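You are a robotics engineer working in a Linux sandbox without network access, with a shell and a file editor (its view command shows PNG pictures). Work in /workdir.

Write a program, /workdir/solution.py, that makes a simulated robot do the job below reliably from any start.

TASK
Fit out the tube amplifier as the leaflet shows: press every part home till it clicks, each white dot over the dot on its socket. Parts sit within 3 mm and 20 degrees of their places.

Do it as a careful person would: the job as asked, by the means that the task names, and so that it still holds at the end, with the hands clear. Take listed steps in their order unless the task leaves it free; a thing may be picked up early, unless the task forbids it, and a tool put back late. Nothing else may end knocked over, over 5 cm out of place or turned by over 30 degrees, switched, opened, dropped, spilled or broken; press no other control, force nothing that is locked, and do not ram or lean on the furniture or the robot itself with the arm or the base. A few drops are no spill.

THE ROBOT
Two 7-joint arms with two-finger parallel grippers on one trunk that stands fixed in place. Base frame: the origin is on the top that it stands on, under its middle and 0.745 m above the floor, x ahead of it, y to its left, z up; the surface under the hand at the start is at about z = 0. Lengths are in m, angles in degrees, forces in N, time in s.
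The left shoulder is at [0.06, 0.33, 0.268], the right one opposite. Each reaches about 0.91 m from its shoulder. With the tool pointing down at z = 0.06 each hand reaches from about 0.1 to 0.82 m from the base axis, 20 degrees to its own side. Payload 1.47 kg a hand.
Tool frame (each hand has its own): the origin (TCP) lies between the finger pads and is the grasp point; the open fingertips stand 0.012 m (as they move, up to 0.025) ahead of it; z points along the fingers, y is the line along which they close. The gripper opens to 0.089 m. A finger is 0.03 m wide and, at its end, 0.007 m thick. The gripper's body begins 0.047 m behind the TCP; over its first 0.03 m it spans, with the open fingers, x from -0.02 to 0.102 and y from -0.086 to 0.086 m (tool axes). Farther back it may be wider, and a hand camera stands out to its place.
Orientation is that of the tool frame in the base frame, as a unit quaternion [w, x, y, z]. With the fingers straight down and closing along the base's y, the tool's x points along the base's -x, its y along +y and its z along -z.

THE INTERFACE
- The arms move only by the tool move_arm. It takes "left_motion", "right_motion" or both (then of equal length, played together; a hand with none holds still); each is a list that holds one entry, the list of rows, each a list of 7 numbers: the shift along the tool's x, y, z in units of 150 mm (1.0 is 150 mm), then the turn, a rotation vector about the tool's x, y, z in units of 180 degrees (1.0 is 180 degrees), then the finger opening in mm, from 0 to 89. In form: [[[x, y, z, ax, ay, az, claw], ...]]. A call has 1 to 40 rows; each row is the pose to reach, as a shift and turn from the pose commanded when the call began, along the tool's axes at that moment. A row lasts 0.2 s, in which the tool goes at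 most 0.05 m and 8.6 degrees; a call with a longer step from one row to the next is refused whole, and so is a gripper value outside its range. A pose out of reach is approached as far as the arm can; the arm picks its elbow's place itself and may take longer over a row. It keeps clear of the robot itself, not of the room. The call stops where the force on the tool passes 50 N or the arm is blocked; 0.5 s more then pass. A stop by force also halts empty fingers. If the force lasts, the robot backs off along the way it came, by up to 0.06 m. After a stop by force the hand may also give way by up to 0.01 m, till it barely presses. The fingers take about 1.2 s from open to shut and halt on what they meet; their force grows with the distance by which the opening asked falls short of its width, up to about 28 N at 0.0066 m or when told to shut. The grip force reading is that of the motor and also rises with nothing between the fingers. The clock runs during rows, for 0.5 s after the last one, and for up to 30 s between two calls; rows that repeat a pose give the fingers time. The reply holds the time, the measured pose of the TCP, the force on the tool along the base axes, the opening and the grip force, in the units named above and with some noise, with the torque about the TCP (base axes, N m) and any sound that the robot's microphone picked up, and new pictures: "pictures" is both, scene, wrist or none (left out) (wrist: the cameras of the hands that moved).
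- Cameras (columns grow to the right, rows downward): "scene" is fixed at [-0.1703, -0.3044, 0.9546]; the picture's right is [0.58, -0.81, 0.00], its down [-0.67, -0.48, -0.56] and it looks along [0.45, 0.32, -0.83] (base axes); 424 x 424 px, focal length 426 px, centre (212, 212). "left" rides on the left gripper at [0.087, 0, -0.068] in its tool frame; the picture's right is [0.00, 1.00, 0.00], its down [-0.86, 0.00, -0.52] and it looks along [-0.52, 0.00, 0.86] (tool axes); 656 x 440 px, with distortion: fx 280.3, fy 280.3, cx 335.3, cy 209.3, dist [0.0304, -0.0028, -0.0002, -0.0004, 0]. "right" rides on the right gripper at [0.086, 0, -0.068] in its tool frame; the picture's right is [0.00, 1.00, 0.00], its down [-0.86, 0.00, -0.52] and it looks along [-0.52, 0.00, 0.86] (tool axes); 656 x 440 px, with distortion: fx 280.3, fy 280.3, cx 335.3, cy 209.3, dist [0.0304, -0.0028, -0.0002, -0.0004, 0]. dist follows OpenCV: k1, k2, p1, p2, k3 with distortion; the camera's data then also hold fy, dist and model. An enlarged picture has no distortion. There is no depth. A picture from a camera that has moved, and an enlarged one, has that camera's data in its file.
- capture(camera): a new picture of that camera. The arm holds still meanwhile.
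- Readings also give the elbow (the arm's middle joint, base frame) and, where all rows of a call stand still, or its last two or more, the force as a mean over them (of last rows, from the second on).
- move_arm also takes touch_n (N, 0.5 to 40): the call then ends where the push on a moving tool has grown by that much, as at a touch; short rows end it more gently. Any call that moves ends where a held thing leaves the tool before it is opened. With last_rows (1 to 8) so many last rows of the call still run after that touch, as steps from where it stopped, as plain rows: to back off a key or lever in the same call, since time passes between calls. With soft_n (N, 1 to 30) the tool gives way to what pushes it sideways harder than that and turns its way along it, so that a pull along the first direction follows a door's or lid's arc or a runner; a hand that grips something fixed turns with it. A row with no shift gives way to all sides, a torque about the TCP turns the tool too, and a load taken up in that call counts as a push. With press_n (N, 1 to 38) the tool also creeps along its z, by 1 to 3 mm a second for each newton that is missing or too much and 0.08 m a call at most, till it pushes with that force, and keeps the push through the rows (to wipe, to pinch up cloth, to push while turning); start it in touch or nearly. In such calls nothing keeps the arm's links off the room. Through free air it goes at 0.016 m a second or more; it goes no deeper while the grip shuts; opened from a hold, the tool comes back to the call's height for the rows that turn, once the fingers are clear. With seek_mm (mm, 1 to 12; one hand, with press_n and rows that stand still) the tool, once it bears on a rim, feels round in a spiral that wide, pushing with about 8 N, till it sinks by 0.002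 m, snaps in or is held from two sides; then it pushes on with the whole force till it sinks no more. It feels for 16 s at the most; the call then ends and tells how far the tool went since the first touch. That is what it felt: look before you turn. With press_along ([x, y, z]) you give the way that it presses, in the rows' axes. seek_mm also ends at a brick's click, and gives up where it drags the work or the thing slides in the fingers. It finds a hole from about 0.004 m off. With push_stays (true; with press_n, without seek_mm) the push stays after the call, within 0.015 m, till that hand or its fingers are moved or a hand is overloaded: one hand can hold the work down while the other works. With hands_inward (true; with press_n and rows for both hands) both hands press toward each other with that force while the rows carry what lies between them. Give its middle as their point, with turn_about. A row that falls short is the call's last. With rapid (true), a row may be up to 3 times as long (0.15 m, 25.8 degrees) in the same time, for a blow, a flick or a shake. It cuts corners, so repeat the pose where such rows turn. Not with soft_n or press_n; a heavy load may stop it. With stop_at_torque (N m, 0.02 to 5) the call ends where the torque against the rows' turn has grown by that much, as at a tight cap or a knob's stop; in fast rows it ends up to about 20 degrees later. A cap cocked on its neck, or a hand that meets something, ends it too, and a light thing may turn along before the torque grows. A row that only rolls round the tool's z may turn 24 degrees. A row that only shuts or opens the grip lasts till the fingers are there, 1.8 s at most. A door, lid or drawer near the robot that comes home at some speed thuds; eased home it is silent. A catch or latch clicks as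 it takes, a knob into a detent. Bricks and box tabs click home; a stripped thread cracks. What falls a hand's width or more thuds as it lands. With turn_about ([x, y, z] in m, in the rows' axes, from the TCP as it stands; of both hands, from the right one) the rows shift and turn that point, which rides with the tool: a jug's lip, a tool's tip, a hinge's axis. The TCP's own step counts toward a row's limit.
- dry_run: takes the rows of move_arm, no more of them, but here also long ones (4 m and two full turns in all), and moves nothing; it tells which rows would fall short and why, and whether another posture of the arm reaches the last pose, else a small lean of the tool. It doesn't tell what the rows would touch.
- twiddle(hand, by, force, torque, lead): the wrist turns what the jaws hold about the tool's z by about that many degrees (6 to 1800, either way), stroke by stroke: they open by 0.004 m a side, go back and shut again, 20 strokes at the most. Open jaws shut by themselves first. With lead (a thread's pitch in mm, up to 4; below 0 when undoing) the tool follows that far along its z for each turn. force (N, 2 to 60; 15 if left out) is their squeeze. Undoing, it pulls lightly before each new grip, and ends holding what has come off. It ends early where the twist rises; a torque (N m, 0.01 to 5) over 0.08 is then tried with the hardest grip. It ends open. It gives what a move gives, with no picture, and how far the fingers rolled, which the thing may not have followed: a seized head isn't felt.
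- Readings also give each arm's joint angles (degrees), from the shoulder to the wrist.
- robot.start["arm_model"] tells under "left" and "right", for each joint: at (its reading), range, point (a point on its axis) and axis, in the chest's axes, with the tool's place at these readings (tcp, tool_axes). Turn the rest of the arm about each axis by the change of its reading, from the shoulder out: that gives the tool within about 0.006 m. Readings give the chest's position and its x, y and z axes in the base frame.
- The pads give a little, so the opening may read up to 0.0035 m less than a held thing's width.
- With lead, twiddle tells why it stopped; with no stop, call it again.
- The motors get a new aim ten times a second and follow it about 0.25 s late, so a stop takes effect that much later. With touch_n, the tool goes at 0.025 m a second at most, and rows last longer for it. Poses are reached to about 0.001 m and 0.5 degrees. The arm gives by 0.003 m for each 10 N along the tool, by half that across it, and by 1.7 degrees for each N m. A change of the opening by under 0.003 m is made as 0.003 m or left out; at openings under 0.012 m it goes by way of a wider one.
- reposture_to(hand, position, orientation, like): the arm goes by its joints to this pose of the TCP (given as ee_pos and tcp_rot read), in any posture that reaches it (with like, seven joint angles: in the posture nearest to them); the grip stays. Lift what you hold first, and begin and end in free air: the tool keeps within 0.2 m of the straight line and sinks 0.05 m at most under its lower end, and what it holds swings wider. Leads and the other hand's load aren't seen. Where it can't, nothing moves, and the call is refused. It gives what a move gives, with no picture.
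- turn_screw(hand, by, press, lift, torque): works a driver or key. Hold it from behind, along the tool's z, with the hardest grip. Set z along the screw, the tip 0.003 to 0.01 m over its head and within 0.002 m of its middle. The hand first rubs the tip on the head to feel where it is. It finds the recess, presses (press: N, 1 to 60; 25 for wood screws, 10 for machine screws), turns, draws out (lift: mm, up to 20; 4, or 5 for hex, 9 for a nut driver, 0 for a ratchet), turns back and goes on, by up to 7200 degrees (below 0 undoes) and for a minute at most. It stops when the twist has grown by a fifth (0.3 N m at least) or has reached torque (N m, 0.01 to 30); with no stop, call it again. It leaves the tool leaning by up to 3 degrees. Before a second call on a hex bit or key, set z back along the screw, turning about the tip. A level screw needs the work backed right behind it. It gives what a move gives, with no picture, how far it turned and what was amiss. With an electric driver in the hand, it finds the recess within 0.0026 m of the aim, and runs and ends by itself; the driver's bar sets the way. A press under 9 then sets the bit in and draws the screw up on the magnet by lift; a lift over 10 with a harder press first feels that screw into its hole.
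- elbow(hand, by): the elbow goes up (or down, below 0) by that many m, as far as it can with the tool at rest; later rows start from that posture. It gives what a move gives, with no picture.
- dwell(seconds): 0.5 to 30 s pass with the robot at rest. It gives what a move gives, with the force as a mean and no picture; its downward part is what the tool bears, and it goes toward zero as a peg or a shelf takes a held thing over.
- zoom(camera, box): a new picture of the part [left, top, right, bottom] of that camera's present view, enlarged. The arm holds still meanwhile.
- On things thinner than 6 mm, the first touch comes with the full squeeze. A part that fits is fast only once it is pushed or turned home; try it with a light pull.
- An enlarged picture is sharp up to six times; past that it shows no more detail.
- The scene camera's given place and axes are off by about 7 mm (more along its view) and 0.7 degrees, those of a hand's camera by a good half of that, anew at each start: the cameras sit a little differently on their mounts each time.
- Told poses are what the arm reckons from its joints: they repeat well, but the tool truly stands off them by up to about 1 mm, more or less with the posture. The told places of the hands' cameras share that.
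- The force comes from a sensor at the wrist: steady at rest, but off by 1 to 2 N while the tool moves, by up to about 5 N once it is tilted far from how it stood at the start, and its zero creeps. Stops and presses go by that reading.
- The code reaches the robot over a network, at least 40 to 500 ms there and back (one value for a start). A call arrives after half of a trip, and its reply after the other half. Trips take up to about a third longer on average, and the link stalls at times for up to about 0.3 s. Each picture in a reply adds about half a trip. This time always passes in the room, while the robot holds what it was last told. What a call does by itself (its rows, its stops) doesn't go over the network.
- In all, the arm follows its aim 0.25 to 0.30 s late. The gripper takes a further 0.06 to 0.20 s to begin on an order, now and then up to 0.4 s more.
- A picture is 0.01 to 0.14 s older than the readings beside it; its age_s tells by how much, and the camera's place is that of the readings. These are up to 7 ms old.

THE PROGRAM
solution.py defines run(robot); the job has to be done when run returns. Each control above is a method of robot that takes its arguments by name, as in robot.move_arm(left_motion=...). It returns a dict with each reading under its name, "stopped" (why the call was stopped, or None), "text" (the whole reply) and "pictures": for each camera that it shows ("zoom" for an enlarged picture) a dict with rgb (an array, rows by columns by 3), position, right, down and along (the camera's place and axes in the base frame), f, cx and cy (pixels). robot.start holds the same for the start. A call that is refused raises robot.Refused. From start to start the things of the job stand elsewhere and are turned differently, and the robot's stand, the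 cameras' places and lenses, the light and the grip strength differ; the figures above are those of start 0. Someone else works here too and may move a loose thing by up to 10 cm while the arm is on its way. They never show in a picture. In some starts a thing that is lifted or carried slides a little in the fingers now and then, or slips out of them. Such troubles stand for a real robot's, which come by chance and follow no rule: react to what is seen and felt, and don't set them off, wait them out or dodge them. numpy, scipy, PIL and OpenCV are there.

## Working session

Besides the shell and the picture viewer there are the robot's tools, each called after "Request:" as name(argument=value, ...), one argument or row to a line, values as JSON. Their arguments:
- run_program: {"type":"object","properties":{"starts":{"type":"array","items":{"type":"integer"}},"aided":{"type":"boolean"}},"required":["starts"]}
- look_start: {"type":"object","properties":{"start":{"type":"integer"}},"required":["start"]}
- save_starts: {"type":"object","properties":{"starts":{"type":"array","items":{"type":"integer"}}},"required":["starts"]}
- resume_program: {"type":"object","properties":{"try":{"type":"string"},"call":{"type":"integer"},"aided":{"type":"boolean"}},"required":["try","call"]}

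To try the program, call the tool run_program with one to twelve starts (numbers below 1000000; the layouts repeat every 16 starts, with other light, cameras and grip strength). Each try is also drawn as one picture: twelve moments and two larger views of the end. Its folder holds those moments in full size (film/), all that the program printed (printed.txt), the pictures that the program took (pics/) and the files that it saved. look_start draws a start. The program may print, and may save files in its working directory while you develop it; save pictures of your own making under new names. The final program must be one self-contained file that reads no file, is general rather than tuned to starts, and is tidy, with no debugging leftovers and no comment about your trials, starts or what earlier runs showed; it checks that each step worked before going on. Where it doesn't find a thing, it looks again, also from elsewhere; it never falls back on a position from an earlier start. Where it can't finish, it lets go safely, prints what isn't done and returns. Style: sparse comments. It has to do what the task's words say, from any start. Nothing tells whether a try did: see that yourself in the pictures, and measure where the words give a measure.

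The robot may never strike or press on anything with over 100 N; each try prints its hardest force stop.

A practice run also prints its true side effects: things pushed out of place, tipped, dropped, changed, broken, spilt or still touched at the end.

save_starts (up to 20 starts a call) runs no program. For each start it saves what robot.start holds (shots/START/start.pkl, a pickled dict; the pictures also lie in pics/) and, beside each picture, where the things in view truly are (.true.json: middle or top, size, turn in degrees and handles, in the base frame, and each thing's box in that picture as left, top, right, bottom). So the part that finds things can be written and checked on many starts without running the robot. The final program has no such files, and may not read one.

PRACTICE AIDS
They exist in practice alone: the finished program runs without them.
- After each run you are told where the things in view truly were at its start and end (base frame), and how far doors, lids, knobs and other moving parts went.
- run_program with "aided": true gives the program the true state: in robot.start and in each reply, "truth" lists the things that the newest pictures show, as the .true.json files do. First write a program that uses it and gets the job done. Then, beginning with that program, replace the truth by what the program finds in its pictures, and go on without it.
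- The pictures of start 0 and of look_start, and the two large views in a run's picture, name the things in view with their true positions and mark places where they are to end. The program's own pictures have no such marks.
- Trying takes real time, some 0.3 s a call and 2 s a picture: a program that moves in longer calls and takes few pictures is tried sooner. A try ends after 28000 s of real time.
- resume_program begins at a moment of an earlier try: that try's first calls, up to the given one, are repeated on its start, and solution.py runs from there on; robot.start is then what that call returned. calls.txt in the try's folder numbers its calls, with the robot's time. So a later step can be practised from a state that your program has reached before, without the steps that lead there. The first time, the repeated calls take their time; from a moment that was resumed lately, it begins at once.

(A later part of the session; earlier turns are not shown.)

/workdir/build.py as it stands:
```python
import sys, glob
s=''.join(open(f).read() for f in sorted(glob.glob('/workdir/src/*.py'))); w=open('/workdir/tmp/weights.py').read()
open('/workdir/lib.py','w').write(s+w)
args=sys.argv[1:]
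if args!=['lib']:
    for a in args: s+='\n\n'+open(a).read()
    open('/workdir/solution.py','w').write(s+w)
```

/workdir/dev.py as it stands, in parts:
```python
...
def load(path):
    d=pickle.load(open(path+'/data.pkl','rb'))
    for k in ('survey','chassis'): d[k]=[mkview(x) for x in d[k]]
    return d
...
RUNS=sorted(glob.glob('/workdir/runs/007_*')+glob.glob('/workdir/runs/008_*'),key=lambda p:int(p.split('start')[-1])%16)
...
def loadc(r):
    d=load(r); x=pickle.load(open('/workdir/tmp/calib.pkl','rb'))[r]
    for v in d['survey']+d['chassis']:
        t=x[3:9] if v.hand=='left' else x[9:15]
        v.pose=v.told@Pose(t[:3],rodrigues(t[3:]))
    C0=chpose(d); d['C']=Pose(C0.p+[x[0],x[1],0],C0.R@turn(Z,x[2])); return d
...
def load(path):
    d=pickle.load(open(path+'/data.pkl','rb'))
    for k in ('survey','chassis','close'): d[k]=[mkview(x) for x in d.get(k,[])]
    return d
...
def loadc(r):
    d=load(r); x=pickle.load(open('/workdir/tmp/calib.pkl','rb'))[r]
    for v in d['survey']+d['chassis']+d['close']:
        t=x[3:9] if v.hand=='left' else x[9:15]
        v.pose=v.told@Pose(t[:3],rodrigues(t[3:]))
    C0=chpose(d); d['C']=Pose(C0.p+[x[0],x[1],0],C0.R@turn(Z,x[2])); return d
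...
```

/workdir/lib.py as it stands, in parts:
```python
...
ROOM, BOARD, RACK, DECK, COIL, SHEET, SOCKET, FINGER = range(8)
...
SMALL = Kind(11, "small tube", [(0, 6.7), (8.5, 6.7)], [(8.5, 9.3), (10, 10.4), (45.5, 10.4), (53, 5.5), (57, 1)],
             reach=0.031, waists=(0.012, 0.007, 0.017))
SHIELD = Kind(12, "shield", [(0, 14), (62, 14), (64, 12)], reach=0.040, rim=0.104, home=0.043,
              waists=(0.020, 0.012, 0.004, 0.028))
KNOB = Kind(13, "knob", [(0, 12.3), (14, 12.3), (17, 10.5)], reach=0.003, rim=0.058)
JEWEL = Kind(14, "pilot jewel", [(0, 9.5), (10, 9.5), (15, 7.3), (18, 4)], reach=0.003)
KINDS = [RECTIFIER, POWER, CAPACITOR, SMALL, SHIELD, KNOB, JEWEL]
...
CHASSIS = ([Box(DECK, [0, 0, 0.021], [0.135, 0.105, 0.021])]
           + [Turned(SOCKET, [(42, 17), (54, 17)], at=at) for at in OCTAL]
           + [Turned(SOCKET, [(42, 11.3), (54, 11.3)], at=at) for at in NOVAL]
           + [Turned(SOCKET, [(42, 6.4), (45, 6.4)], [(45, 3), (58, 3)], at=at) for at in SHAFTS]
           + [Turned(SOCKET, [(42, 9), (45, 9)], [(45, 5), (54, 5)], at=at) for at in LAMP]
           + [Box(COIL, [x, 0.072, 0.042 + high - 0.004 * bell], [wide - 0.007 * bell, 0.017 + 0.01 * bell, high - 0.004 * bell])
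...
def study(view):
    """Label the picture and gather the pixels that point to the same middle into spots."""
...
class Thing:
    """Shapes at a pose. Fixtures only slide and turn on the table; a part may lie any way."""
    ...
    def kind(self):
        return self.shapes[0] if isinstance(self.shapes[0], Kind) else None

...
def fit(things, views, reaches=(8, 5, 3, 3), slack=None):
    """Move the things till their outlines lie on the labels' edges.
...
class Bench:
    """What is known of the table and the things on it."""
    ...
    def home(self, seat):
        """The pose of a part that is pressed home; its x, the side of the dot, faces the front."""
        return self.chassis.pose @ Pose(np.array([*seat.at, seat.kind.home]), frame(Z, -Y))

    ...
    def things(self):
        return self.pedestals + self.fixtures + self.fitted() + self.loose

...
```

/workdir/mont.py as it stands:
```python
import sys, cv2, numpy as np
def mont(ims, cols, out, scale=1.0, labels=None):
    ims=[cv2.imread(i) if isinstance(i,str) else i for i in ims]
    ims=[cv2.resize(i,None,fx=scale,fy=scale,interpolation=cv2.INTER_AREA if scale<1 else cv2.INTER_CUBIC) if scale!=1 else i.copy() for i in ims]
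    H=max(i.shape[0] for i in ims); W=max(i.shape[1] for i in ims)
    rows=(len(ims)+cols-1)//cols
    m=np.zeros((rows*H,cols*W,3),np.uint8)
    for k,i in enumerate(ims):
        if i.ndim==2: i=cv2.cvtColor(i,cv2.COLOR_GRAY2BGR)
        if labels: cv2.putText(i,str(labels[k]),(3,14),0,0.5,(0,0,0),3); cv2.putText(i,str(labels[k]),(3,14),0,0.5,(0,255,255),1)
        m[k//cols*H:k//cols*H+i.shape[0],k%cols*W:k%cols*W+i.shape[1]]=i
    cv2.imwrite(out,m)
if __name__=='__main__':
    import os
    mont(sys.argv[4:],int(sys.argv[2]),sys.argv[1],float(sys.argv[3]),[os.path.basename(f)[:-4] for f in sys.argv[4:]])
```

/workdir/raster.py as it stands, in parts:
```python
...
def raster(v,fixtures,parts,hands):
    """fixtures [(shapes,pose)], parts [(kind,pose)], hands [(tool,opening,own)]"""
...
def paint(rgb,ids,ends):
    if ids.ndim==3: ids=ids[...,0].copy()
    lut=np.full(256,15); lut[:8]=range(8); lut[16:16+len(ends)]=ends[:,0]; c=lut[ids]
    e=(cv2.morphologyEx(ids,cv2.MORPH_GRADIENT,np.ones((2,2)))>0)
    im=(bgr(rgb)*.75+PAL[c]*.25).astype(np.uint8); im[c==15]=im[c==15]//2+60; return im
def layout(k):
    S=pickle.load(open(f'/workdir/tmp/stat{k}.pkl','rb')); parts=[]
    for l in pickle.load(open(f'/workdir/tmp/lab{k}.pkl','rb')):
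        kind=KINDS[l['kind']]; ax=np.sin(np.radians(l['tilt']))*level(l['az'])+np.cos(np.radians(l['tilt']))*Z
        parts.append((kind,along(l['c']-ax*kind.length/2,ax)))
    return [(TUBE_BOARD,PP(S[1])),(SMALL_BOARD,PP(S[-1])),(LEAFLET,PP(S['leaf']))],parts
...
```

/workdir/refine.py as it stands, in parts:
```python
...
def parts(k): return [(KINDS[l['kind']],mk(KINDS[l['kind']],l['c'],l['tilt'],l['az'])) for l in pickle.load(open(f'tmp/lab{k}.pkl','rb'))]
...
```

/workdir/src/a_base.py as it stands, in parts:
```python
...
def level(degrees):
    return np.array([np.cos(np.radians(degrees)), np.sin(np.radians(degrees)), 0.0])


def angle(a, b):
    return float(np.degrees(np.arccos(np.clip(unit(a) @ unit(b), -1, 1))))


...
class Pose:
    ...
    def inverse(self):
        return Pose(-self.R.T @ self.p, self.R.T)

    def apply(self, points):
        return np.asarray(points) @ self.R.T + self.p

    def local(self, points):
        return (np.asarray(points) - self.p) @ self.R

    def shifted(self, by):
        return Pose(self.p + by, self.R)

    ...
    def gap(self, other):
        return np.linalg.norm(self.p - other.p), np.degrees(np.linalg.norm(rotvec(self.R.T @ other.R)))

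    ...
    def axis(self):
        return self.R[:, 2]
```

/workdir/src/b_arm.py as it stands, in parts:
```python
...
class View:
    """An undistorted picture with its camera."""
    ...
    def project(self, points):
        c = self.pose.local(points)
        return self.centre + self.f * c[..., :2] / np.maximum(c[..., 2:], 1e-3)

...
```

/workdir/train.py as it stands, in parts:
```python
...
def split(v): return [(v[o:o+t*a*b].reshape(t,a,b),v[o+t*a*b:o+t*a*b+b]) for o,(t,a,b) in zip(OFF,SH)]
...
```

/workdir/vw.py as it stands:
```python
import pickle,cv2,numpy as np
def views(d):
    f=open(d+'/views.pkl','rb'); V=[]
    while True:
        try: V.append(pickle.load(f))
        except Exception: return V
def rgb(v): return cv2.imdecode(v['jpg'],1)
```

```bash
cd /workdir; f(){ grep -v "before true\|  width\|fixtures\|pred true\|^        (\|REFUSED" $1; }; echo 54; f runs/020_start54/log.txt | grep "fetch\|set_down\|SETBACK\|survey\|heard: [^s]\|STOPPED\|GIVE\|SLID" | cut -c1-70 | awk '{k=$3" "$4" "$5; if(k!=a && k!=b) print; b=a; a=k}' | head -70; f runs/020_start54/log.txt | tail -12 | cut -c1-160; echo; echo 51;  grep -v "^        (\|REFUSED" runs/020_start51/log.txt | head -24 | cut -c1-200
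```

```text
54
[0 0s] survey
[38 49s] fetch rectifier tube
[58 83s]     SLID [ 0.5  0.1 -2. ]
[116 160s] fetch power tube
[129 180s]    STOPPED stopped in row 5 (left hand): the held thing lef
[129 180s] SETBACK the left hand stopped short
[130 181s] SETBACK the power tube slipped out of the fingers
[130 181s] survey
[169 226s] fetch power tube
[182 247s]    STOPPED stopped in row 5 (left hand): the held thing lef
[182 247s] SETBACK the left hand stopped short
[183 248s] SETBACK the power tube slipped out of the fingers
[183 248s] survey
[221 293s] fetch power tube
[229 306s] SETBACK the power tube has moved
[274 374s] SETBACK dot
[387 536s]     SLID [-1.3 -1.9 -1.6]
[411 573s] SETBACK dot
[412 575s] GIVE UP power tube
[412 575s] set_down right
[419 587s] fetch capacitor
[448 629s]     SLID [-0.3 -1.8 -0.8]
[530 741s]     SLID tilt -3.1605119952222225 -3.0
[530 741s]     SLID [-0.9 -1.1 -1.6]
[592 823s] fetch small tube
[612 860s]     SLID tilt -3.859914692452385 -4.0
[677 947s] set_down right
[747 1060s]     SLID tilt 3.135650724313926 -3.0
[772 1097s] fetch shield
[791 1128s]     SLID tilt 5.97113519556536 6.0
[791 1128s]     SLID [ 0.4  2.2 -1.5]
[818 1175s]     heard: pop
[843 1232s] fetch shield
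[939 1385s] fetch knob
[955 1413s] set_down right
[1701 2584s]     SLID tilt 7.77583327674887 8.0
[1754 2650s] set_down right
[3386 5202s] SETBACK the fingers met something beside the knob
[3412 5244s]     SLID tilt -2.732116617426257 4.0
[3412 5244s]     SLID [-2.2 -2.5 -0.9]
[3424 5261s] fetch pilot jewel
[3440 5286s] set_down left
[3470 5336s]     SLID tilt -11.722061451934067 17.0
[3470 5336s]     SLID [-1.6 -2.6 -0.9]
[3470 5336s]     SLID tilt -11.722061451934067 17.0
[3470 5336s]     SLID [-1.6 -2.6 -0.9]
[3471 5336s] press_home left
[3475 5344s]     chassis [2.4 0.5 0. ] 0.35 354
[3475 5344s]     hover true-est [-2.2  0.3  0.8] tilt 7 0 yaw 160.0 149
[3476 5345s]     seat (0.11, -0.085) bias [ 0.  -0.1 -0.4] tool x -152 chassis -91
[3503 5372s]     probe
[3505 5374s]     enter [0.  1.3 0. ] False 49.8 [-0.8 -2.4  0.2] [-50.  20. -10.]
[3506 5377s]     push False 49.0 [-0.7 -1.4  1.8]
[3509 5380s]     unsnapped true-est [-0.2  0.6  3. ] tilt 0 0 yaw 170.0 -91
[3511 5386s]     thumb False False [ 0.5 -1.4  4.1] [-0.8  0.9  4. ]
[3513 5387s]     home true-est [-0.2 -0.4  3. ] tilt 0 0 yaw 171.0 -91

51
[0 0s] survey
[38 48s] found 17 lacking 0 [np.float64(0.89), np.float64(0.97), np.float64(0.42), np.float64(0.83)]
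[38 48s] fetch rectifier tube
[45 61s]     fixtures [(np.float64(0.41), 282, np.float64(0.7)), (np.float64(0.86), 27, np.float64(1.4)), (np.float64(0.46), 225, np.float64(2.3)), (np.float64(0.0), 0, np.float64(0.0))]
[45 61s] take left [287. 419.  27.] 
[51 70s] SETBACK the fingers met something beside the rectifier tube
[52 72s] fetch rectifier tube
[59 80s]     fixtures [(np.float64(0.4), 275, np.float64(0.1)), (np.float64(0.79), 27, np.float64(1.5)), (np.float64(0.46), 226, np.float64(3.1)), (np.float64(0.0), 0, np.float64(0.0))]
[59 80s] take left [286. 419.  27.] 
[65 91s] SETBACK the fingers met something beside the rectifier tube
[66 93s] fetch rectifier tube
[73 102s]     fixtures [(np.float64(0.42), 278, np.float64(0.3)), (np.float64(0.67), 26, np.float64(1.1)), (np.float64(0.43), 227, np.float64(1.4)), (np.float64(0.0), 0, np.float64(0.0))]
[73 102s] take left [286. 419.  26.] 
[79 112s] SETBACK the fingers met something beside the rectifier tube
[80 114s] fetch rectifier tube
[87 123s]     fixtures [(np.float64(0.34), 572, np.float64(0.5)), (np.float64(0.7), 96, np.float64(0.2)), (np.float64(0.41), 353, np.float64(2.2)), (np.float64(0.42), 18, np.float64(2.0))]
[87 123s] take left [287. 418.  29.] 
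[93 134s] SETBACK the fingers met something beside the rectifier tube
[94 136s] fetch rectifier tube
[101 145s]     fixtures [(np.float64(0.67), 2, np.float64(0.5)), (np.float64(0.0), 0, np.float64(0.0)), (np.float64(0.7), 132, np.float64(1.2)), (np.float64(0.0), 0, np.float64(0.0))]
[101 145s] take left [288. 419.  28.] 
[107 155s] SETBACK the fingers met something beside the rectifier tube
[108 157s] fetch rectifier tube
[115 165s]     fixtures [(np.float64(0.38), 289, np.float64(0.5)), (np.float64(0.84), 31, np.float64(0.8)), (np.float64(0.46), 225, np.float64(2.4)), (np.float64(0.0), 0, np.float64(0.0))]
```

```bash
cd /workdir; cat raster.py; cat train.py | cut -c1-260; ls ds* | head -5; du -sh ds*; free -m
```

```text
"""ids: 0..7 classes, 16+i part instance i, 255 ignore"""
from dev import *
from scipy.spatial import ConvexHull
_EQ={}
def planes(m):
    k=m.tobytes()
    if k not in _EQ:
        if len(_EQ)>3000: _EQ.clear()
        e=ConvexHull(m).equations; _EQ[k]=e[np.unique(np.round(e,5),axis=0,return_index=True)[1]].astype(np.float32)
    return _EQ[k]
def cast(v,pose,m,D):
    W,H=v.size; c=v.pose.local(pose.apply(m))
    if c[:,2].max()<.01: return None
    if c[:,2].min()>.01:
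        u=v.centre+v.f*c[:,:2]/c[:,2:]; x0,y0=np.clip(np.floor(u.min(0)),0,v.size).astype(int); x1,y1=np.clip(np.ceil(u.max(0))+1,0,v.size).astype(int)
        if x1<=x0 or y1<=y0: return None
    else: x0,y0,x1,y1=0,0,W,H
    e=planes(m); rel=pose.inverse()@v.pose; n=(e[:,:3]@rel.R).astype(np.float32); off=(e[:,:3]@rel.p+e[:,3]).astype(np.float32)
    d=D[y0:y1,x0:x1]; lo=np.full(d.shape[:2],.005,np.float32); hi=np.full(d.shape[:2],9,np.float32)
    with np.errstate(all='ignore'):
        for a,b in zip(n,off):
            den=d[...,0]*a[0]+d[...,1]*a[1]+a[2]; t=-b/den
            lo=np.where(den<0,np.maximum(lo,t),lo); hi=np.where(den>0,np.minimum(hi,t),hi)
    return (slice(y0,y1),slice(x0,x1)),np.where(lo<hi,lo,np.inf)
WEDGE=np.vstack([LEAFLET[0].meshes[0]+[0,.003,0],[[x,.1,0] for x in(-.21,.21)]])
ARM=lathe([(-.26,.06),(-.36,.07)],12)
def raster(v,fixtures,parts,hands):
    """fixtures [(shapes,pose)], parts [(kind,pose)], hands [(tool,opening,own)]"""
    W,H=v.size; D=((np.stack(np.meshgrid(np.arange(W),np.arange(H)),-1)-v.centre)/v.f).astype(np.float32)
    z=np.full((H,W),np.inf,np.float32); ids=np.zeros((H,W),np.uint8); rough=np.zeros((H,W),np.uint8)
    def draw(pose,m,i,r=0):
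        h=cast(v,pose,m,D)
        if h is None: return
        s,t=h; k=t<z[s]; z[s][k]=t[k]; ids[s][k]=i; rough[s][k]=r
    for shapes,P in fixtures:
        for s in shapes:
            if s.label==ROOM: continue
            for m in s.meshes: draw(P,m,s.label,1 if s.label==COIL else 0)
        if shapes is LEAFLET: draw(P,WEDGE,255)
    for i,(kind,P) in enumerate(parts):
        for m in kind.meshes: draw(P,m,16+i)
    for tool,w,own in hands:
        for j,m in enumerate(gripper(w)):
            if own and j>6: break
            draw(tool,m,FINGER if j<6 else 255,4 if j in(0,3) else 2 if own else 3)
        if not own: draw(tool,ARM,255,3)
    hs=np.zeros((H,W),np.uint8)
    for i,(kind,P) in enumerate(parts):
        m=ids==16+i
        if m.any(): hs[m]=np.clip(P.local(v.pose.apply(np.c_[D[m],np.ones(m.sum())]*z[m][:,None]))[:,2]/kind.length*255,0,255)
    k=v.f/280
    for r,n in((1,1.6*k),(2,11*k),(3,7*k),(4,2.5*k)):
        m=(rough==r).astype(np.uint8); ker=cv2.getStructuringElement(cv2.MORPH_ELLIPSE,(2*int(n)+1,)*2)
        band=cv2.dilate(m,ker)>cv2.erode(m,ker)
        ids[band&~((rough==4)&(r!=4))&~((r in(1,3))&(ids>=16)&(ids<255))]=255
    ends=np.array([np.r_[kind.label,v.project(P.p),v.project(P.apply([0,0,kind.length])),v.pose.local(P.apply([0,0,kind.length/2]))[2]/v.f*1000] for kind,P in parts]).reshape(-1,6)
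    return np.dstack([ids,hs]),ends
PAL=np.array([[0,0,0],[0,120,120],[0,200,255],[0,160,0],[120,0,120],[200,200,200],[255,255,0],[255,120,0],[0,0,200],[255,0,255],[255,0,0],[0,255,0],[0,255,255],[128,128,255],[0,0,255],[60,60,60]],np.uint8)
def paint(rgb,ids,ends):
    if ids.ndim==3: ids=ids[...,0].copy()
    lut=np.full(256,15); lut[:8]=range(8); lut[16:16+len(ends)]=ends[:,0]; c=lut[ids]
    e=(cv2.morphologyEx(ids,cv2.MORPH_GRADIENT,np.ones((2,2)))>0)
    im=(bgr(rgb)*.75+PAL[c]*.25).astype(np.uint8); im[c==15]=im[c==15]//2+60; return im
def layout(k):
    S=pickle.load(open(f'/workdir/tmp/stat{k}.pkl','rb')); parts=[]
    for l in pickle.load(open(f'/workdir/tmp/lab{k}.pkl','rb')):
        kind=KINDS[l['kind']]; ax=np.sin(np.radians(l['tilt']))*level(l['az'])+np.cos(np.radians(l['tilt']))*Z
        parts.append((kind,along(l['c']-ax*kind.length/2,ax)))
    return [(TUBE_BOARD,PP(S[1])),(SMALL_BOARD,PP(S[-1])),(LEAFLET,PP(S['leaf']))],parts
def shrink(v,k):
    w,h=(v.size*k).astype(int); v.rgb=cv2.resize(v.rgb[:int(h/k),:int(w/k)],(w,h),interpolation=cv2.INTER_AREA); v.centre=(v.centre+.5)*k-.5; v.f*=k; v.size=np.array([w,h])
def store(name,items):
    os.makedirs('/workdir/ds',exist_ok=True); meta=[]; at=0
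    with open(f'/workdir/ds/{name}.bin','wb') as f:
        for rgb,ids,ends,scale in items:
            f.write(rgb.tobytes()); f.write(ids.tobytes()); ids=ids[...,0]
            vis=np.bincount(ids.ravel(),minlength=256); so=np.argwhere(ids==SOCKET)[::40,::-1].astype(np.int16)
            meta.append(dict(at=at,shape=rgb.shape,ends=ends,vis=vis[16:16+len(ends)],scale=scale,sock=so)); at+=ids.size*5
    pickle.dump(meta,open(f'/workdir/ds/{name}.pkl','wb'))
import os
if __name__=='__main__':
    import sys
    for n in map(int,sys.argv[1:]):
        d=loadc(RUNS[n]); fx,parts=layout(n%16); items=[]; V=d['survey']+d['chassis']+d['close']
        for v,c in zip(V,pickle.load(open(RUNS[n]+'/cams.pkl','rb'))):
            own=Pose(*c)@v.pose.inverse()@v.tool; v.pose=Pose(*c)
            if v.f>700: shrink(v,.5)
            ids,ends=raster(v,fx+[(CHASSIS,d['C'])],parts,[(own,v.opening,True)])
            items.append((v.rgb,ids,ends,(v.pose.p[2]-.03)/v.f*1000))
        store(f'a{n}',items)
        if n==16: mont([paint(*items[i][:3]) for i in (0,1,2,8,10,12,16,17,30)],3,'tmp/m.png',.8)
import os; os.environ['OMP_NUM_THREADS']=os.environ['OPENBLAS_NUM_THREADS']='1'
import numpy as np, cv2, pickle, glob, sys, time, multiprocessing as mp
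from scipy.linalg.blas import sgemm
cv2.setNumThreads(0); F=np.float32
NC=15; WID=[24,32,32,32,32]; ENC=[1,1,2,1,1]; UNIT=16.
def shapes():
    S=[(9,12,WID[0])]
    for i,w in enumerate(WID):
        if i: S.append((1,4*WID[i-1],w))
        S+=[(9,w,w)]*ENC[i]
    for i in (3,2,1,0): S+=[(1,WID[i+1],WID[i]),(9,WID[i],WID[i])]
    return S+[(1,WID[0],NC+3)]
SH=shapes(); SIZES=[t*a*b+b for t,a,b in SH]; OFF=np.r_[0,np.cumsum(SIZES)]
def split(v): return [(v[o:o+t*a*b].reshape(t,a,b),v[o+t*a*b:o+t*a*b+b]) for o,(t,a,b) in zip(OFF,SH)]
def padded(x):
    H,W,C=x.shape; p=np.zeros((H+3,W+2,C),F); p[1:H+1,1:W+1]=x; return p.reshape(-1,C)
def c3(p,w,H,W):
    n=H*(W+2); y=np.empty((n,w.shape[2]),F)
    for a in range(0,n,1024):
        b=min(n,a+1024); yt=y[a:b].T
        for t in range(9):
            o=t//3*(W+2)+t%3; sgemm(1.,w[t].T,p[a+o:b+o].T,1. if t else 0.,yt,overwrite_c=1)
    return y.reshape(H,W+2,-1)[:,:W]
def fold(x): H,W,C=x.shape; return x.reshape(H//2,2,W//2,2,C).transpose(0,2,1,3,4).reshape(H//2,W//2,4*C)
def unfold(x): H,W,C=x.shape; return x.reshape(H,W,2,2,C//4).transpose(0,2,1,3,4).reshape(2*H,2*W,C//4)
def forward(P,img):
    tape=[]; it=iter(range(len(P)))
    def conv(x):
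        i=next(it); w,b=P[i]; H,W,C=x.shape
        if len(w)==9: p=padded(x); y=c3(p,w[:],H,W)+b
        else: p=x.reshape(-1,C); y=(p@w[0]+b).reshape(H,W,-1)
        tape.append(p); return y
    acts=[]
    def relu(x): np.maximum(x,0,out=x); acts.append(x); return x
    x=relu(conv(fold(img))); skips=[]
    for i in range(5):
        if i: x=relu(conv(fold(x)))
        for _ in range(ENC[i]): y=conv(x); y+=x; x=relu(y)
        skips.append(x)
    for i in (3,2,1,0):
        x=relu(skips[i]+conv(x).repeat(2,0).repeat(2,1)); y=conv(x); y+=x; x=relu(y)
    return conv(x),tape,acts
def backward(P,PT,G,d,tape,acts):
    idx=[len(P)]
    def conv(d,need=True):
        idx[0]-=1; i=idx[0]; w,_=P[i]; gw,gb=G[i]; p=tape[i]; H,W,C=d.shape
        if len(w)==1:
            d2=d.reshape(-1,C); gw[0]+=p.T@d2; gb+=np.ones(len(d2),F)@d2; return (d2@w[0].T).reshape(H,W,-1)
        q=padded(d); n=H*(W+2); gb+=np.ones(len(q),F)@q
        for a in range(0,n,1024):
            b=min(n,a+1024); qt=q[W+3+a:W+3+b].T
            for t in range(9):
                o=t//3*(W+2)+t%3; sgemm(1.,qt,p[a+o:b+o].T,1.,gw[t].T,trans_b=1,overwrite_c=1)
        return c3(q,PT[i],H,W) if need else None
    def relu(d): return d*(acts.pop()>0)
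    d=conv(d); ds=[]
    for i in range(4):
        d=relu(d); d=relu(d+conv(d)); ds.append(d)
        d=conv(d[::2,::2]+d[1::2,::2]+d[::2,1::2]+d[1::2,1::2])
    for i in (4,3,2,1,0):
        if i<4: d=d+ds[i]
        for _ in range(ENC[i]): d=relu(d); d=d+conv(d)
        if i: d=unfold(conv(relu(d)))
    conv(relu(d),False)
def prep(rgb): return (np.sqrt(rgb.astype(F))*F(.25)-F(2.6))
class Data:
    def __init__(s,pats):
        s.groups=[]
        for pat,w in pats:
            items=[]
            for f in sorted(glob.glob(f'/workdir/ds/{pat}.pkl')):
                mm=np.memmap(f[:-3]+'bin',np.uint8,'r')
                for m in pickle.load(open(f,'rb')): H,W,_=m['shape']; o=m['at']; m['a']=np.asarray(mm[o:o+H*W*3]).reshape(H,W,3); m['b']=np.asarray(mm[o+H*W*3:o+H*W*5]).reshape(H,W,2); items.append(m)
            if items: s.groups.append((items,w))
        s.p=np.array([w for _,w in s.groups]); s.p=s.p/s.p.sum()
    def pick(s,r):
        g=s.groups[r.choice(len(s.groups),p=s.p)][0]; return g[r.integers(len(g))]
    def crop(s,r,m,c,mmpx,S,target=None,jit=.3):
        target=target or np.exp(r.uniform(np.log(.5),np.log(1.6))); k=np.clip(mmpx/target,.55,1.35); a=r.uniform(0,7)
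        A=k*np.array([[np.cos(a),-np.sin(a)],[np.sin(a),np.cos(a)]])*(1+r.normal(0,.03,2))*[r.choice([-1,1]),1]
        M=np.c_[A,S/2+r.uniform(-jit,jit,2)*S-A@c]
        rgb=cv2.warpAffine(m['a'],M,(S,S),flags=cv2.INTER_CUBIC if r.random()<.6 else cv2.INTER_LINEAR,borderMode=cv2.BORDER_REFLECT).astype(F)
        ids,hs=cv2.split(cv2.warpAffine(m['b'],M,(S,S),flags=cv2.INTER_NEAREST,borderValue=(255,0)))
        e=m['ends'].copy(); e[:,1:3]=e[:,1:3]@A.T+M[:,2]; e[:,3:5]=e[:,3:5]@A.T+M[:,2]
        return rgb,ids,hs,e,mmpx/k
    def part(s,r,m):
        w=(m['vis']*m['ends'][:,5]**2>120)*(m['ends'][:,5]<2.1)*m.get('focus',1)
        if w.sum()==0: return None
        w=w*np.array([2,1,1.3,1.3,1.5,1.3,2.5])[m['ends'][:,0].astype(int)-8]
        i=r.choice(len(w),p=w/w.sum()); e=m['ends'][i]; return i,(e[1:3]+e[3:5])/2,e[5]
    def sample(s,r,S=160):
        m=s.pick(r); u=r.random(); p=s.part(r,m) if u<.62 else None; H,W,_=m['shape']
        if p: c,mm=np.clip(p[1],30,[W-30,H-30]),p[2]
        elif u<.76 and len(m['sock']): c,mm=m['sock'][r.integers(len(m['sock']))].astype(float),m['scale']
        else: c,mm=r.uniform(50,[W-50,H-50]),m['scale']
        rgb,ids,hs,ends,mm=s.crop(r,m,c,mm,S)
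        if r.random()<.15:
            k=cv2.GaussianBlur((ids==0).astype(F),(0,0),1.)[...,None]
            rgb=rgb*(1-k)+k*(rgb[...,r.permutation(3)]*r.uniform(.4,1.5,3).astype(F)+F(r.uniform(0,40)))
        if r.random()<.35:
            for _ in range(r.integers(1,4)):
                n=s.pick(r); p=s.part(r,n)
                if not p or p[2]/mm>1.35 or p[2]/mm<.5: continue
                a,b,h,e,_=s.crop(r,n,p[1],p[2],S,mm,.4); k=(b==16+p[0])
                if (cv2.dilate(k.astype(np.uint8),np.ones((5,5),np.uint8))&((b==255)|(b==7))).sum()>8: continue
                sh=cv2.blur(k.astype(F),(9,9)); rgb*=(1-F(r.uniform(0,.6))*np.roll(sh,r.integers(-3,4,2),(0,1)))[...,None]
                al=cv2.GaussianBlur(k.astype(F),(3,3),.6)[...,None]; rgb=rgb*(1-al)+a*al
                ids[k]=16+len(ends); hs[k]=h[k]; ends=np.vstack([ends,e[p[0]]])
        g=np.exp(r.normal(0,.16)+r.normal(0,.05,3)).astype(F); gam=F(np.exp(r.normal(0,.12)))
        rgb=255*(np.maximum(rgb,0)/255*g)**gam
        grey=rgb@np.full((3,1),1/3,F); rgb=grey+(rgb-grey)*F(np.exp(r.normal(0,.13)))
        if r.random()<.3: rgb=cv2.GaussianBlur(rgb,(0,0),r.uniform(.4,1.))
        if r.random()<.6: rgb+=r.standard_normal(rgb.shape,F)*F(r.uniform(0,5))
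        return np.clip(rgb,0,255),ids,hs,ends
CW=np.array([1,1,1.3,1,1,1,4,.7,3,3,3,4,3,5,6],F); EYE=np.eye(NC+1,dtype=F)[:,:NC]
def loss(out,ids,hs,ends):
    lut=np.full(256,NC); lut[:8]=range(8); lut[16:16+len(ends)]=ends[:,0]; c=lut[ids]
    T=(EYE[c[::2,::2]]+EYE[c[1::2,::2]]+EYE[c[::2,1::2]]+EYE[c[1::2,1::2]])*F(.25); mass=T@np.ones(NC,F)
    w=cv2.dilate(T@CW,np.ones((5,5),np.uint8))*(mass>.9)
    z=out[...,:NC]; e=np.exp(np.clip(z-z.max(-1,keepdims=True),-40,0)); p=e/(e@np.ones(NC,F))[...,None]; n=F(w.size)
    d=np.zeros_like(out); d[...,:NC]=(p-T)*(w/n)[...,None]; l1=-(w*((T*np.log(p+1e-7))@np.ones(NC,F))).sum()/n
    i=ids[::2,::2]; k=(i==ids[1::2,1::2])&(i>=16)&(i<255); l2=np.zeros(3)
    if k.any():
        j=i[k]-16; yy,xx=np.nonzero(k); u=np.stack([xx,yy],1)*2+.5; mid=(ends[:,1:3]+ends[:,3:5])/2; n=np.hypot(*(ends[:,3:5]-ends[:,1:3]).T)
        t=np.c_[(mid[j]-u)/UNIT,(hs[::2,::2][k]/255+hs[1::2,1::2][k]/255)-1]
        area=np.bincount(j)[j]; size=n[j]+20/ends[j,5].clip(.6,1.3)
        ww=(.15*np.minimum(area,60)/60/area)[:,None]*np.c_[(60/size)[:,None]*[.7,.7],np.where(ends[j,0]==12,6.,2.5)]
        er=out[k][:,NC:]-t; eps=np.array([.15,.15,.5]); rt=np.sqrt(er**2+eps**2)
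        e=ww*(rt-eps); l2=np.array([e[:,:2].sum(),e[ends[j,0]!=12,2].sum(),e[ends[j,0]==12,2].sum()]); dd=d[k]; dd[:,NC:]=ww*er/rt; d[k]=dd
    return d,l1,l2
def newton(G):
    X=G/(np.linalg.norm(G)+1e-9); tr=X.shape[0]>X.shape[1]; X=X.T if tr else X
    for _ in range(5): A=X@X.T; X=3.4445*X+(-4.775*A+2.0315*A@A)@X
    return X.T if tr else X
def quant(v,step=.22):
    q=v.copy(); ints=[]; sc=[]
    for i,(w,b) in enumerate(split(q)):
        s=np.float16(np.maximum(w.std()*(step if 0<i<len(SH)-1 else .04),np.abs(w).max()/127)).astype(F); n=np.round(w/s); w[:]=n*s; ints.append(n.astype(np.int8)); sc.append(s)
    return q,ints,sc
def work(W,Gs,seed,pats,B,conn):
    r=np.random.default_rng(seed); D=Data(pats); P=split(W); G=split(Gs)
    def step():
        Gs[:]=0; PT=[np.ascontiguousarray(w[::-1].transpose(0,2,1)) for w,_ in P]; L=np.zeros(4)
        for _ in range(B):
            rgb,ids,hs,ends=D.sample(r); out,tape,acts=forward(P,prep(rgb)); d,a,b=loss(out,ids,hs,ends); backward(P,PT,G,d,tape,acts); L+=np.r_[a,b]
        return L/B
    if conn is None: return step
    while conn.recv(): conn.send(step())
if __name__=='__main__':
    name,init,steps,lr,pats=sys.argv[1],sys.argv[2],int(sys.argv[3]),float(sys.argv[4]),eval(sys.argv[5]); B=4
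    N=OFF[-1]; W,G0,G1=[np.frombuffer(mp.RawArray('f',int(N)),F) for _ in range(3)]; r=np.random.default_rng(); V=np.zeros(N,F)
    if init=='-':
        for i,(w,b) in enumerate(split(V)):
            t,a,c=w.shape; w[:]=r.normal(0,np.sqrt(2/(t*a))*(.3 if t==9 and i else .1 if i==len(SH)-1 else .7),w.shape)
    else: V[:]=np.load(init)
    a,b=mp.Pipe(); pr=mp.Process(target=work,args=(W,G1,r.integers(1<<30),pats,B,b),daemon=True); pr.start(); step=work(W,G0,r.integers(1<<30),pats,B,None)
    M=np.zeros(N,F); M2=np.zeros(N,F); t0=time.time(); acc=[]; gn=None
    for it in range(1,steps+1):
        f=it/steps; W[:]=quant(V)[0] if f>.93 else V
        a.send(1); L=(step()+a.recv())/2; g=(G0+G1)/(2*B); acc.append(L)
        n=np.linalg.norm(g); gn=n if gn is None else .98*gn+.02*min(n,2*gn); g*=min(1,2*gn/n)
        l=lr*min(1,it/100)*min(1,(1-f)/.6+.01); M=.95*M+.05*g; M2=.995*M2+.005*g*g; U=.95*M+.05*g
        A=(U/(1-.95**it)/(np.sqrt(M2/(1-.995**it))+1e-9)).astype(F)
        for i,((w,bb),(u,_),(aw,ab)) in enumerate(zip(split(V),split(U),split(A))):
            t,ci,co=w.shape; bb-=l*.5*ab
            if i==len(SH)-1: w-=l*.5*aw
            else: w*=1-l*.015; w-=l*newton(u.reshape(-1,co)).reshape(w.shape)
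        if it%500==0 or it==50:
            print(it,np.mean(acc,0).round(4),round(time.time()-t0),flush=True); acc=[]; np.save(f'/workdir/tmp/{name}.npy',V)
    a.send(0); np.save(f'/workdir/tmp/{name}.npy',V)
a0.bin
a0.pkl
a1.bin
a1.pkl
a10.bin
1.3G	ds
               total        used        free      shared  buff/cache   available
Mem:            3984         301        3756          13         101        3682
Swap:              0           0           0
```

```bash
cd /workdir; cat dev.py | cut -c1-220; python3 - <<'E'
from vw import *
import collections
for d in ['018_start0','018_start1','020_start48','020_start49','020_start51','020_start54']:
    V=views('runs/'+d); print(d,len(V),collections.Counter([[f for f in v['stack'] if f not in('view','travel','g')][0] for v in V]))
print(V[40]['truth'][:2],len(V[40]['truth']))
E
```

```text
import pickle, glob, numpy as np, cv2
import lib
from lib import *
from mont import mont
np.set_printoptions(precision=4,suppress=True,linewidth=170)
def mkview(d):
    v=View.__new__(View); v.__dict__.update(d); v.told=Pose(*d['told']); v.pose=v.told; v.tool=Pose(*d['tool']); v.cache={}
    return v
def load(path):
    d=pickle.load(open(path+'/data.pkl','rb'))
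    for k in ('survey','chassis'): d[k]=[mkview(x) for x in d[k]]
    return d
def bgr(im): return np.ascontiguousarray(im[:,:,::-1])
RUNS=sorted(glob.glob('/workdir/runs/007_*')+glob.glob('/workdir/runs/008_*'),key=lambda p:int(p.split('start')[-1])%16)
def ortho(v,P,z,x0,x1,y0,y1,res,img=None):
    xs=np.arange(x0,x1,res); ys=np.arange(y1,y0,-res)
    g=np.stack([*np.meshgrid(xs,ys),np.full((len(ys),len(xs)),z)],-1)
    u=v.project(P.apply(g)).astype(np.float32)
    return cv2.remap(v.rgb if img is None else img,u[...,0],u[...,1],cv2.INTER_CUBIC)
def chpose(d):
    ch=[t for t in d['truth'] if t['name'].endswith('chassis')][0]
    return Pose(np.array([*ch['centre'][:2],0]),turn(Z,ch['yaw']))
def loadc(r):
    d=load(r); x=pickle.load(open('/workdir/tmp/calib.pkl','rb'))[r]
    for v in d['survey']+d['chassis']:
        t=x[3:9] if v.hand=='left' else x[9:15]
        v.pose=v.told@Pose(t[:3],rodrigues(t[3:]))
    C0=chpose(d); d['C']=Pose(C0.p+[x[0],x[1],0],C0.R@turn(Z,x[2])); return d
def PP(x): return Pose(np.array([x[0],x[1],0]),turn(Z,x[2]))
def wire(im,v,pose,box,col=(0,255,0)):
    u=v.project(pose.apply(box.corners))
    for i in range(8):
        for b in (1,2,4):
            if not i&b: cv2.line(im,tuple((u[i]*16).astype(int).tolist()),tuple((u[i|b]*16).astype(int).tolist()),col,1,cv2.LINE_AA,4)
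def mkview(d):
    v=View.__new__(View); v.__dict__.update(d); v.told=Pose(*d['told']); v.pose=v.told; v.tool=Pose(*d['tool']); v.cache={}
    if 'jpg' in d: v.rgb=cv2.imdecode(d['jpg'],1)
    return v
def load(path):
    d=pickle.load(open(path+'/data.pkl','rb'))
    for k in ('survey','chassis','close'): d[k]=[mkview(x) for x in d.get(k,[])]
    return d
RUNS+=sorted(glob.glob('/workdir/runs/015_*')+glob.glob('/workdir/runs/016_*'),key=lambda p:int(p.split('start')[-1])%16)
def loadc(r):
    d=load(r); x=pickle.load(open('/workdir/tmp/calib.pkl','rb'))[r]
    for v in d['survey']+d['chassis']+d['close']:
        t=x[3:9] if v.hand=='left' else x[9:15]
        v.pose=v.told@Pose(t[:3],rodrigues(t[3:]))
    C0=chpose(d); d['C']=Pose(C0.p+[x[0],x[1],0],C0.R@turn(Z,x[2])); return d
def hull(im,v,pts,col=(0,255,0)):
    c=v.pose.local(pts); pts=pts[c[:,2]>.005]
    if len(pts)<3: return
    h=cv2.convexHull((np.clip(v.project(pts),-5000,5000)*16).astype(np.int32)); cv2.polylines(im,[h],True,col,1,cv2.LINE_AA,4)
018_start0 131 Counter({'follow': 69, 'capture': 62})
018_start1 40 Counter({'follow': 27, 'capture': 13})
020_start48 213 Counter({'inspect': 66, 'look': 52, 'take': 20, 'survey': 18, 'pass_over': 16, 'measure': 15, 'push': 14, 'press_home': 12})
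020_start49 368 Counter({'inspect': 93, 'survey': 90, 'look': 66, 'take': 32, 'pass_over': 24, 'measure': 24, 'push': 22, 'press_home': 17})
020_start51 276 Counter({'look': 92, 'inspect': 54, 'take': 45, 'push': 19, 'survey': 18, 'pass_over': 18, 'press_home': 16, 'measure': 14})
020_start54 595 Counter({'look': 266, 'take': 133, 'inspect': 66, 'survey': 54, 'pass_over': 22, 'push': 21, 'press_home': 17, 'measure': 16})
[{'name': 'tube amplifier chassis', 'centre': [0.283, 0.053, 0.059], 'size': [0.27, 0.21, 0.117], 'yaw': -92.0, 'tilt': 0, 'foot_top_z': [0.0, 0.117]}, {'name': 'black power tube', 'centre': [0.367, 0.46, 0.06], 'size': [0.032, 0.032, 0.095], 'yaw': -85.0, 'tilt': 0, 'foot_top_z': [0.012, 0.107]}] 16
```

```bash
cd /workdir; cat > mkds.py <<'E'
"""python3 mkds.py runs/020_start48 ... : label the views of aided runs -> ds/bNAME.pkl (jpg + png)"""
from raster import *
import vw, sys, collections
NAMES=['rectifier','power','capacitor','radio','shield','knob','jewel']
class Fixed(Thing):
    def freedom(self): return Thing.freedom(self)*.02
def kind_of(t): return next((KINDS[i] for i,n in enumerate(NAMES) if n in t['name']),None)
def mid(k,P): return P.apply(Z*k.length/2)
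def why(r): return next(f for f in r['stack'] if f not in('view','travel','g','follow','capture'))
def mk(r):
    v=View.__new__(View); v.rgb=vw.rgb(r); v.f,v.centre,v.size,v.hand=r['f'],r['centre'],r['size'],r['hand']; v.told=Pose(*r['told']); v.pose=Pose(*r['pose']); v.tool=Pose(*r['tool']); v.r=r
    return study(v)
BALL=np.array([np.sqrt(1-z*z)*level(137.5*i)+z*Z for i,z in enumerate(np.linspace(-1,1,30))])
def scene(r,labs,C,present):
    T=[(kind_of(t),np.array(t['centre']),t['tilt']) for t in r['truth'] if kind_of(t)]; used=set(); parts=[]; balls=[]; held=[]
    def match(k,P,d,dt):
        c=[(np.linalg.norm(c-mid(k,P)),i) for i,(kk,c,t) in enumerate(T) if kk is k and i not in used and abs(t-angle(P.axis,Z))<dt]
        if c and min(c)[0]<d: used.add(min(c)[1]); return T[min(c)[1]]
    for tool,w,h in r['hands']:
        if h:
            k=KINDS[h[0]-8]; P=Pose(*tool)@Pose(*h[1]); t=match(k,P,.012,3.5)
            if t: P=P.shifted(.8*(t[1]-mid(k,P)))
            if t or (len(r['truth'])>=16 and not any(kk is k and np.linalg.norm(c-mid(k,P))<.03 for kk,c,_ in T)): held.append(len(parts)); parts.append((k,P))
            else: balls.append((mid(k,P),k.length*.65))
    loose=[(KINDS[l-8],Pose(*P)) for l,P in r['loose']]
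    for i,(k,P) in enumerate(labs):
        near=[j for j,(kk,Q) in enumerate(loose) if kk is k and np.linalg.norm(mid(k,Q)-mid(k,P))<.012]
        if match(k,P,.0025,7): present[i]=True
        elif r['fixtures'] and not near: present[i]=False
        elif any(kk is k and np.linalg.norm(c-mid(k,P))<.02 for kk,c,_ in T): present[i]=False
        if present[i]: parts.append((k,P))
        if near: loose.pop(near[0])
    B=Bench([]); B.fixtures=[Thing(CHASSIS,C)]
    for s,done in zip(B.seats,r['done']):
        P=B.home(s); P.p[2]={SMALL:.0485,SHIELD:.0455,KNOB:.0485,JEWEL:.049}.get(s.kind,.046)
        if match(s.kind,P,.002,2.5): parts.append((s.kind,P))
        elif done and not(s.kind is SMALL and r['done'][B.seats.index(s)+3]): balls.append((mid(s.kind,P),s.kind.length*.6+.006))
    for i,(k,c,t) in enumerate(T):
        if i in used: continue
        q=[Q for kk,Q in loose if kk is k and np.linalg.norm(mid(k,Q)-c)<.003 and abs(angle(Q.axis,Z)-t)<5]
        if t<=2: parts.append((k,Pose(c-Z*k.length/2)))
        elif q and k.waists: parts.append((k,q[0]))
        else: balls.append((c,np.hypot(k.length/2,k.radius)+.004))
    return parts,balls,held
def build(d,show):
    n=int(d.split('start')[-1]); fx,labs=layout(n%16); C=loadc(RUNS[n%16])['C']; R=vw.views(d); seen=collections.Counter(); V=[]
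    for r in R:
        key=(why(r),r['hand'],sum(r['done']),*np.round(r['tool'][0]/.08).astype(int),bool(r['hands'][0][2] or r['hands'][1][2])); seen[key]+=1
        if seen[key]<=(12 if key[0]=='inspect' else 3): V.append(mk(r))
    S=[v for v in V if why(v.r)=='survey'][:18]
    trim={v.hand:v.told.inverse()@v.pose for v in V[::-1] if why(v.r)!='survey' and v.r['fixtures']}
    trim={h:Pose() for h in trim}
    for v in S: v.pose=v.told
    ch=Thing(CHASSIS,C); things=[ch]+[Fixed(s,P) for s,P in fx]+[Fixed([k],P) for k,P in labs]
    trim=fit(things,S,(16,10,6,4,3),slack=(.006,.012)); print(d,len(R),len(V),'chassis moved',ch.pose.gap(C),{h:(t.p*1000).round(1) for h,t in trim.items()},[round(t.support,2) for t in things[:4]],flush=True)
    C=ch.pose; fx=fx+[(CHASSIS,C)]; present=[True]*len(labs); meta=[]; ims=[]
    for v in V:
        r=v.r; v.pose=v.told@trim[v.hand]; mount=v.pose.inverse()@v.tool; parts,balls,held=scene(r,labs,C,present)
        t=[t for t in r['truth'] if t['name'].endswith('chassis')]
        if t and np.linalg.norm(t[0]['centre'][:2]-C.p[:2])>.003: print('chassis moved'); break
        if not held or why(r) not in('inspect','pass_over'):
            before=v.pose; fit([Fixed(s,P) for s,P in fx]+[Fixed([k],P) for i,(k,P) in enumerate(parts) if i not in held],[v],(4,3),slack=(.0005,.001))
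            for i in held: parts[i]=(parts[i][0],v.pose@before.inverse()@parts[i][1])
        hands=[(v.pose@mount,w,True) if h==v.hand else (Pose(*tool),w,False) for h,(tool,w,_) in zip(('left','right'),r['hands'])]
        ids,ends=raster(v,fx,parts,hands); lab=ids[...,0].copy()
        for c,rad in balls:
            pts=c+BALL*rad*1.1
            if v.pose.local(pts)[:,2].min()>.005: cv2.fillConvexPoly(lab,cv2.convexHull(np.clip(v.project(pts),-3000,3000).astype(np.int32)),255)
        p=cv2.resize(v.odds[...,8:15].sum(-1).astype(np.float32)/255,tuple(v.size.tolist()))
        extra=cv2.morphologyEx(np.uint8((p>.8)&(lab<16)&(lab!=FINGER)&(lab!=SHEET)),cv2.MORPH_OPEN,np.ones((9,9),np.uint8))
        if why(r)=='survey' and len(meta)>20: lab[cv2.dilate(extra,np.ones((13,13),np.uint8))>0]=255
        for i in range(len(parts)):
            m=lab==16+i
            if i not in held and m.sum()>60 and p[m].mean()<.15 and why(r) in('survey','look','take'): lab[cv2.dilate(np.uint8(m),np.ones((9,9),np.uint8))>0]=255
        ids[...,0]=lab; focus=np.array([8. if i in held else 3. if P.p[2]>.04 and abs(P.axis[2])>.99 else 1 for i,(k,P) in enumerate(parts)])
        meta.append(dict(jpg=r['jpg'],png=cv2.imencode('.png',np.hstack([lab,ids[...,1]]))[1],shape=v.rgb.shape,ends=ends,vis=np.bincount(lab.ravel(),minlength=256)[16:16+len(ends)],focus=focus,
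                    scale=(v.pose.p[2]-.03)/v.f*1000,sock=np.argwhere(lab==SOCKET)[::40,::-1].astype(np.int16),why=why(r),n=r['n'])); v.rgb=v.odds=None
    pickle.dump(meta,open(f'/workdir/ds/b{os.path.basename(d)}.pkl','wb'))
def painted(m):
    a=cv2.imdecode(m['jpg'],1); b=cv2.imdecode(m['png'],0); return paint(a,b[:,:a.shape[1]].copy(),m['ends'])
if __name__=='__main__':
    for d in sys.argv[1:]: build(d,False)
E
export OMP_NUM_THREADS=1; python3 build.py lib; (python3 mkds.py runs/020_start48 runs/020_start51 runs/018_start1 &  python3 mkds.py runs/020_start49 runs/020_start54 runs/018_start0; wait) 2>&1 | tail -20
cat > tmp/showb.py <<'E'
import sys; sys.path.insert(0,'/workdir')
from mkds import *
M=[m for f in sorted(glob.glob('/workdir/ds/%s.pkl'%sys.argv[1])) for m in pickle.load(open(f,'rb')) if m['why'] in sys.argv[2].split(',')]
r=np.random.default_rng(int(sys.argv[3])); sel=[M[i] for i in r.choice(len(M),int(sys.argv[4]),replace=False)]; box=eval(sys.argv[5])
mont([painted(m)[box[1]:box[3],box[0]:box[2]] for m in sel],int(sys.argv[6]),'/workdir/tmp/m.png',float(sys.argv[7]))
E
python3 tmp/showb.py 'b*' inspect 0 24 '(235,70,435,330)' 8 1.1
```

```text
runs/020_start48 213 213 chassis moved (np.float64(0.0010122153040242681), np.float64(0.012060063673519344)) {'left': array([ 1.4, -5.5,  1.3]), 'right': array([ 1.9,  0.4, -1.2])} [np.float64(0.9), np.float64(0.94), np.float64(0.97), np.float64(0.72)]
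runs/020_start49 368 346 chassis moved (np.float64(0.0007358286480249144), np.float64(0.42455607097688064)) {'left': array([ 2.2, -1.2,  3.2]), 'right': array([2. , 0.7, 3.4])} [np.float64(0.92), np.float64(0.95), np.float64(0.96), np.float64(0.8)]
runs/020_start51 276 243 chassis moved (np.float64(0.0005606723957609199), np.float64(0.01610887876170617)) {'left': array([ 1.1, -2.5,  3. ]), 'right': array([ 3.1, -2.5, -2.9])} [np.float64(0.89), np.float64(0.96), np.float64(0.97), np.float64(0.75)]
runs/020_start54 595 275 chassis moved (np.float64(0.000537026079634198), np.float64(0.10097309966571603)) {'left': array([1.7, 0.6, 2.8]), 'right': array([0.5, 2.8, 1.7])} [np.float64(0.92), np.float64(0.97), np.float64(0.97), np.float64(0.63)]
runs/018_start1 40 40 chassis moved (np.float64(0.0010544983089482477), np.float64(0.3656515971814931)) {'left': array([0.2, 2.1, 1.8]), 'right': array([2.3, 4.2, 1.7])} [np.float64(0.93), np.float64(0.94), np.float64(0.97), np.float64(0.87)]
runs/018_start0 131 131 chassis moved (np.float64(0.0003169147127088302), np.float64(0.04581393399587675)) {'left': array([ 2.4,  1. , -6.6]), 'right': array([ 3.6,  3.6, -4.2])} [np.float64(0.86), np.float64(0.95), np.float64(0.95), np.float64(0.78)]
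```

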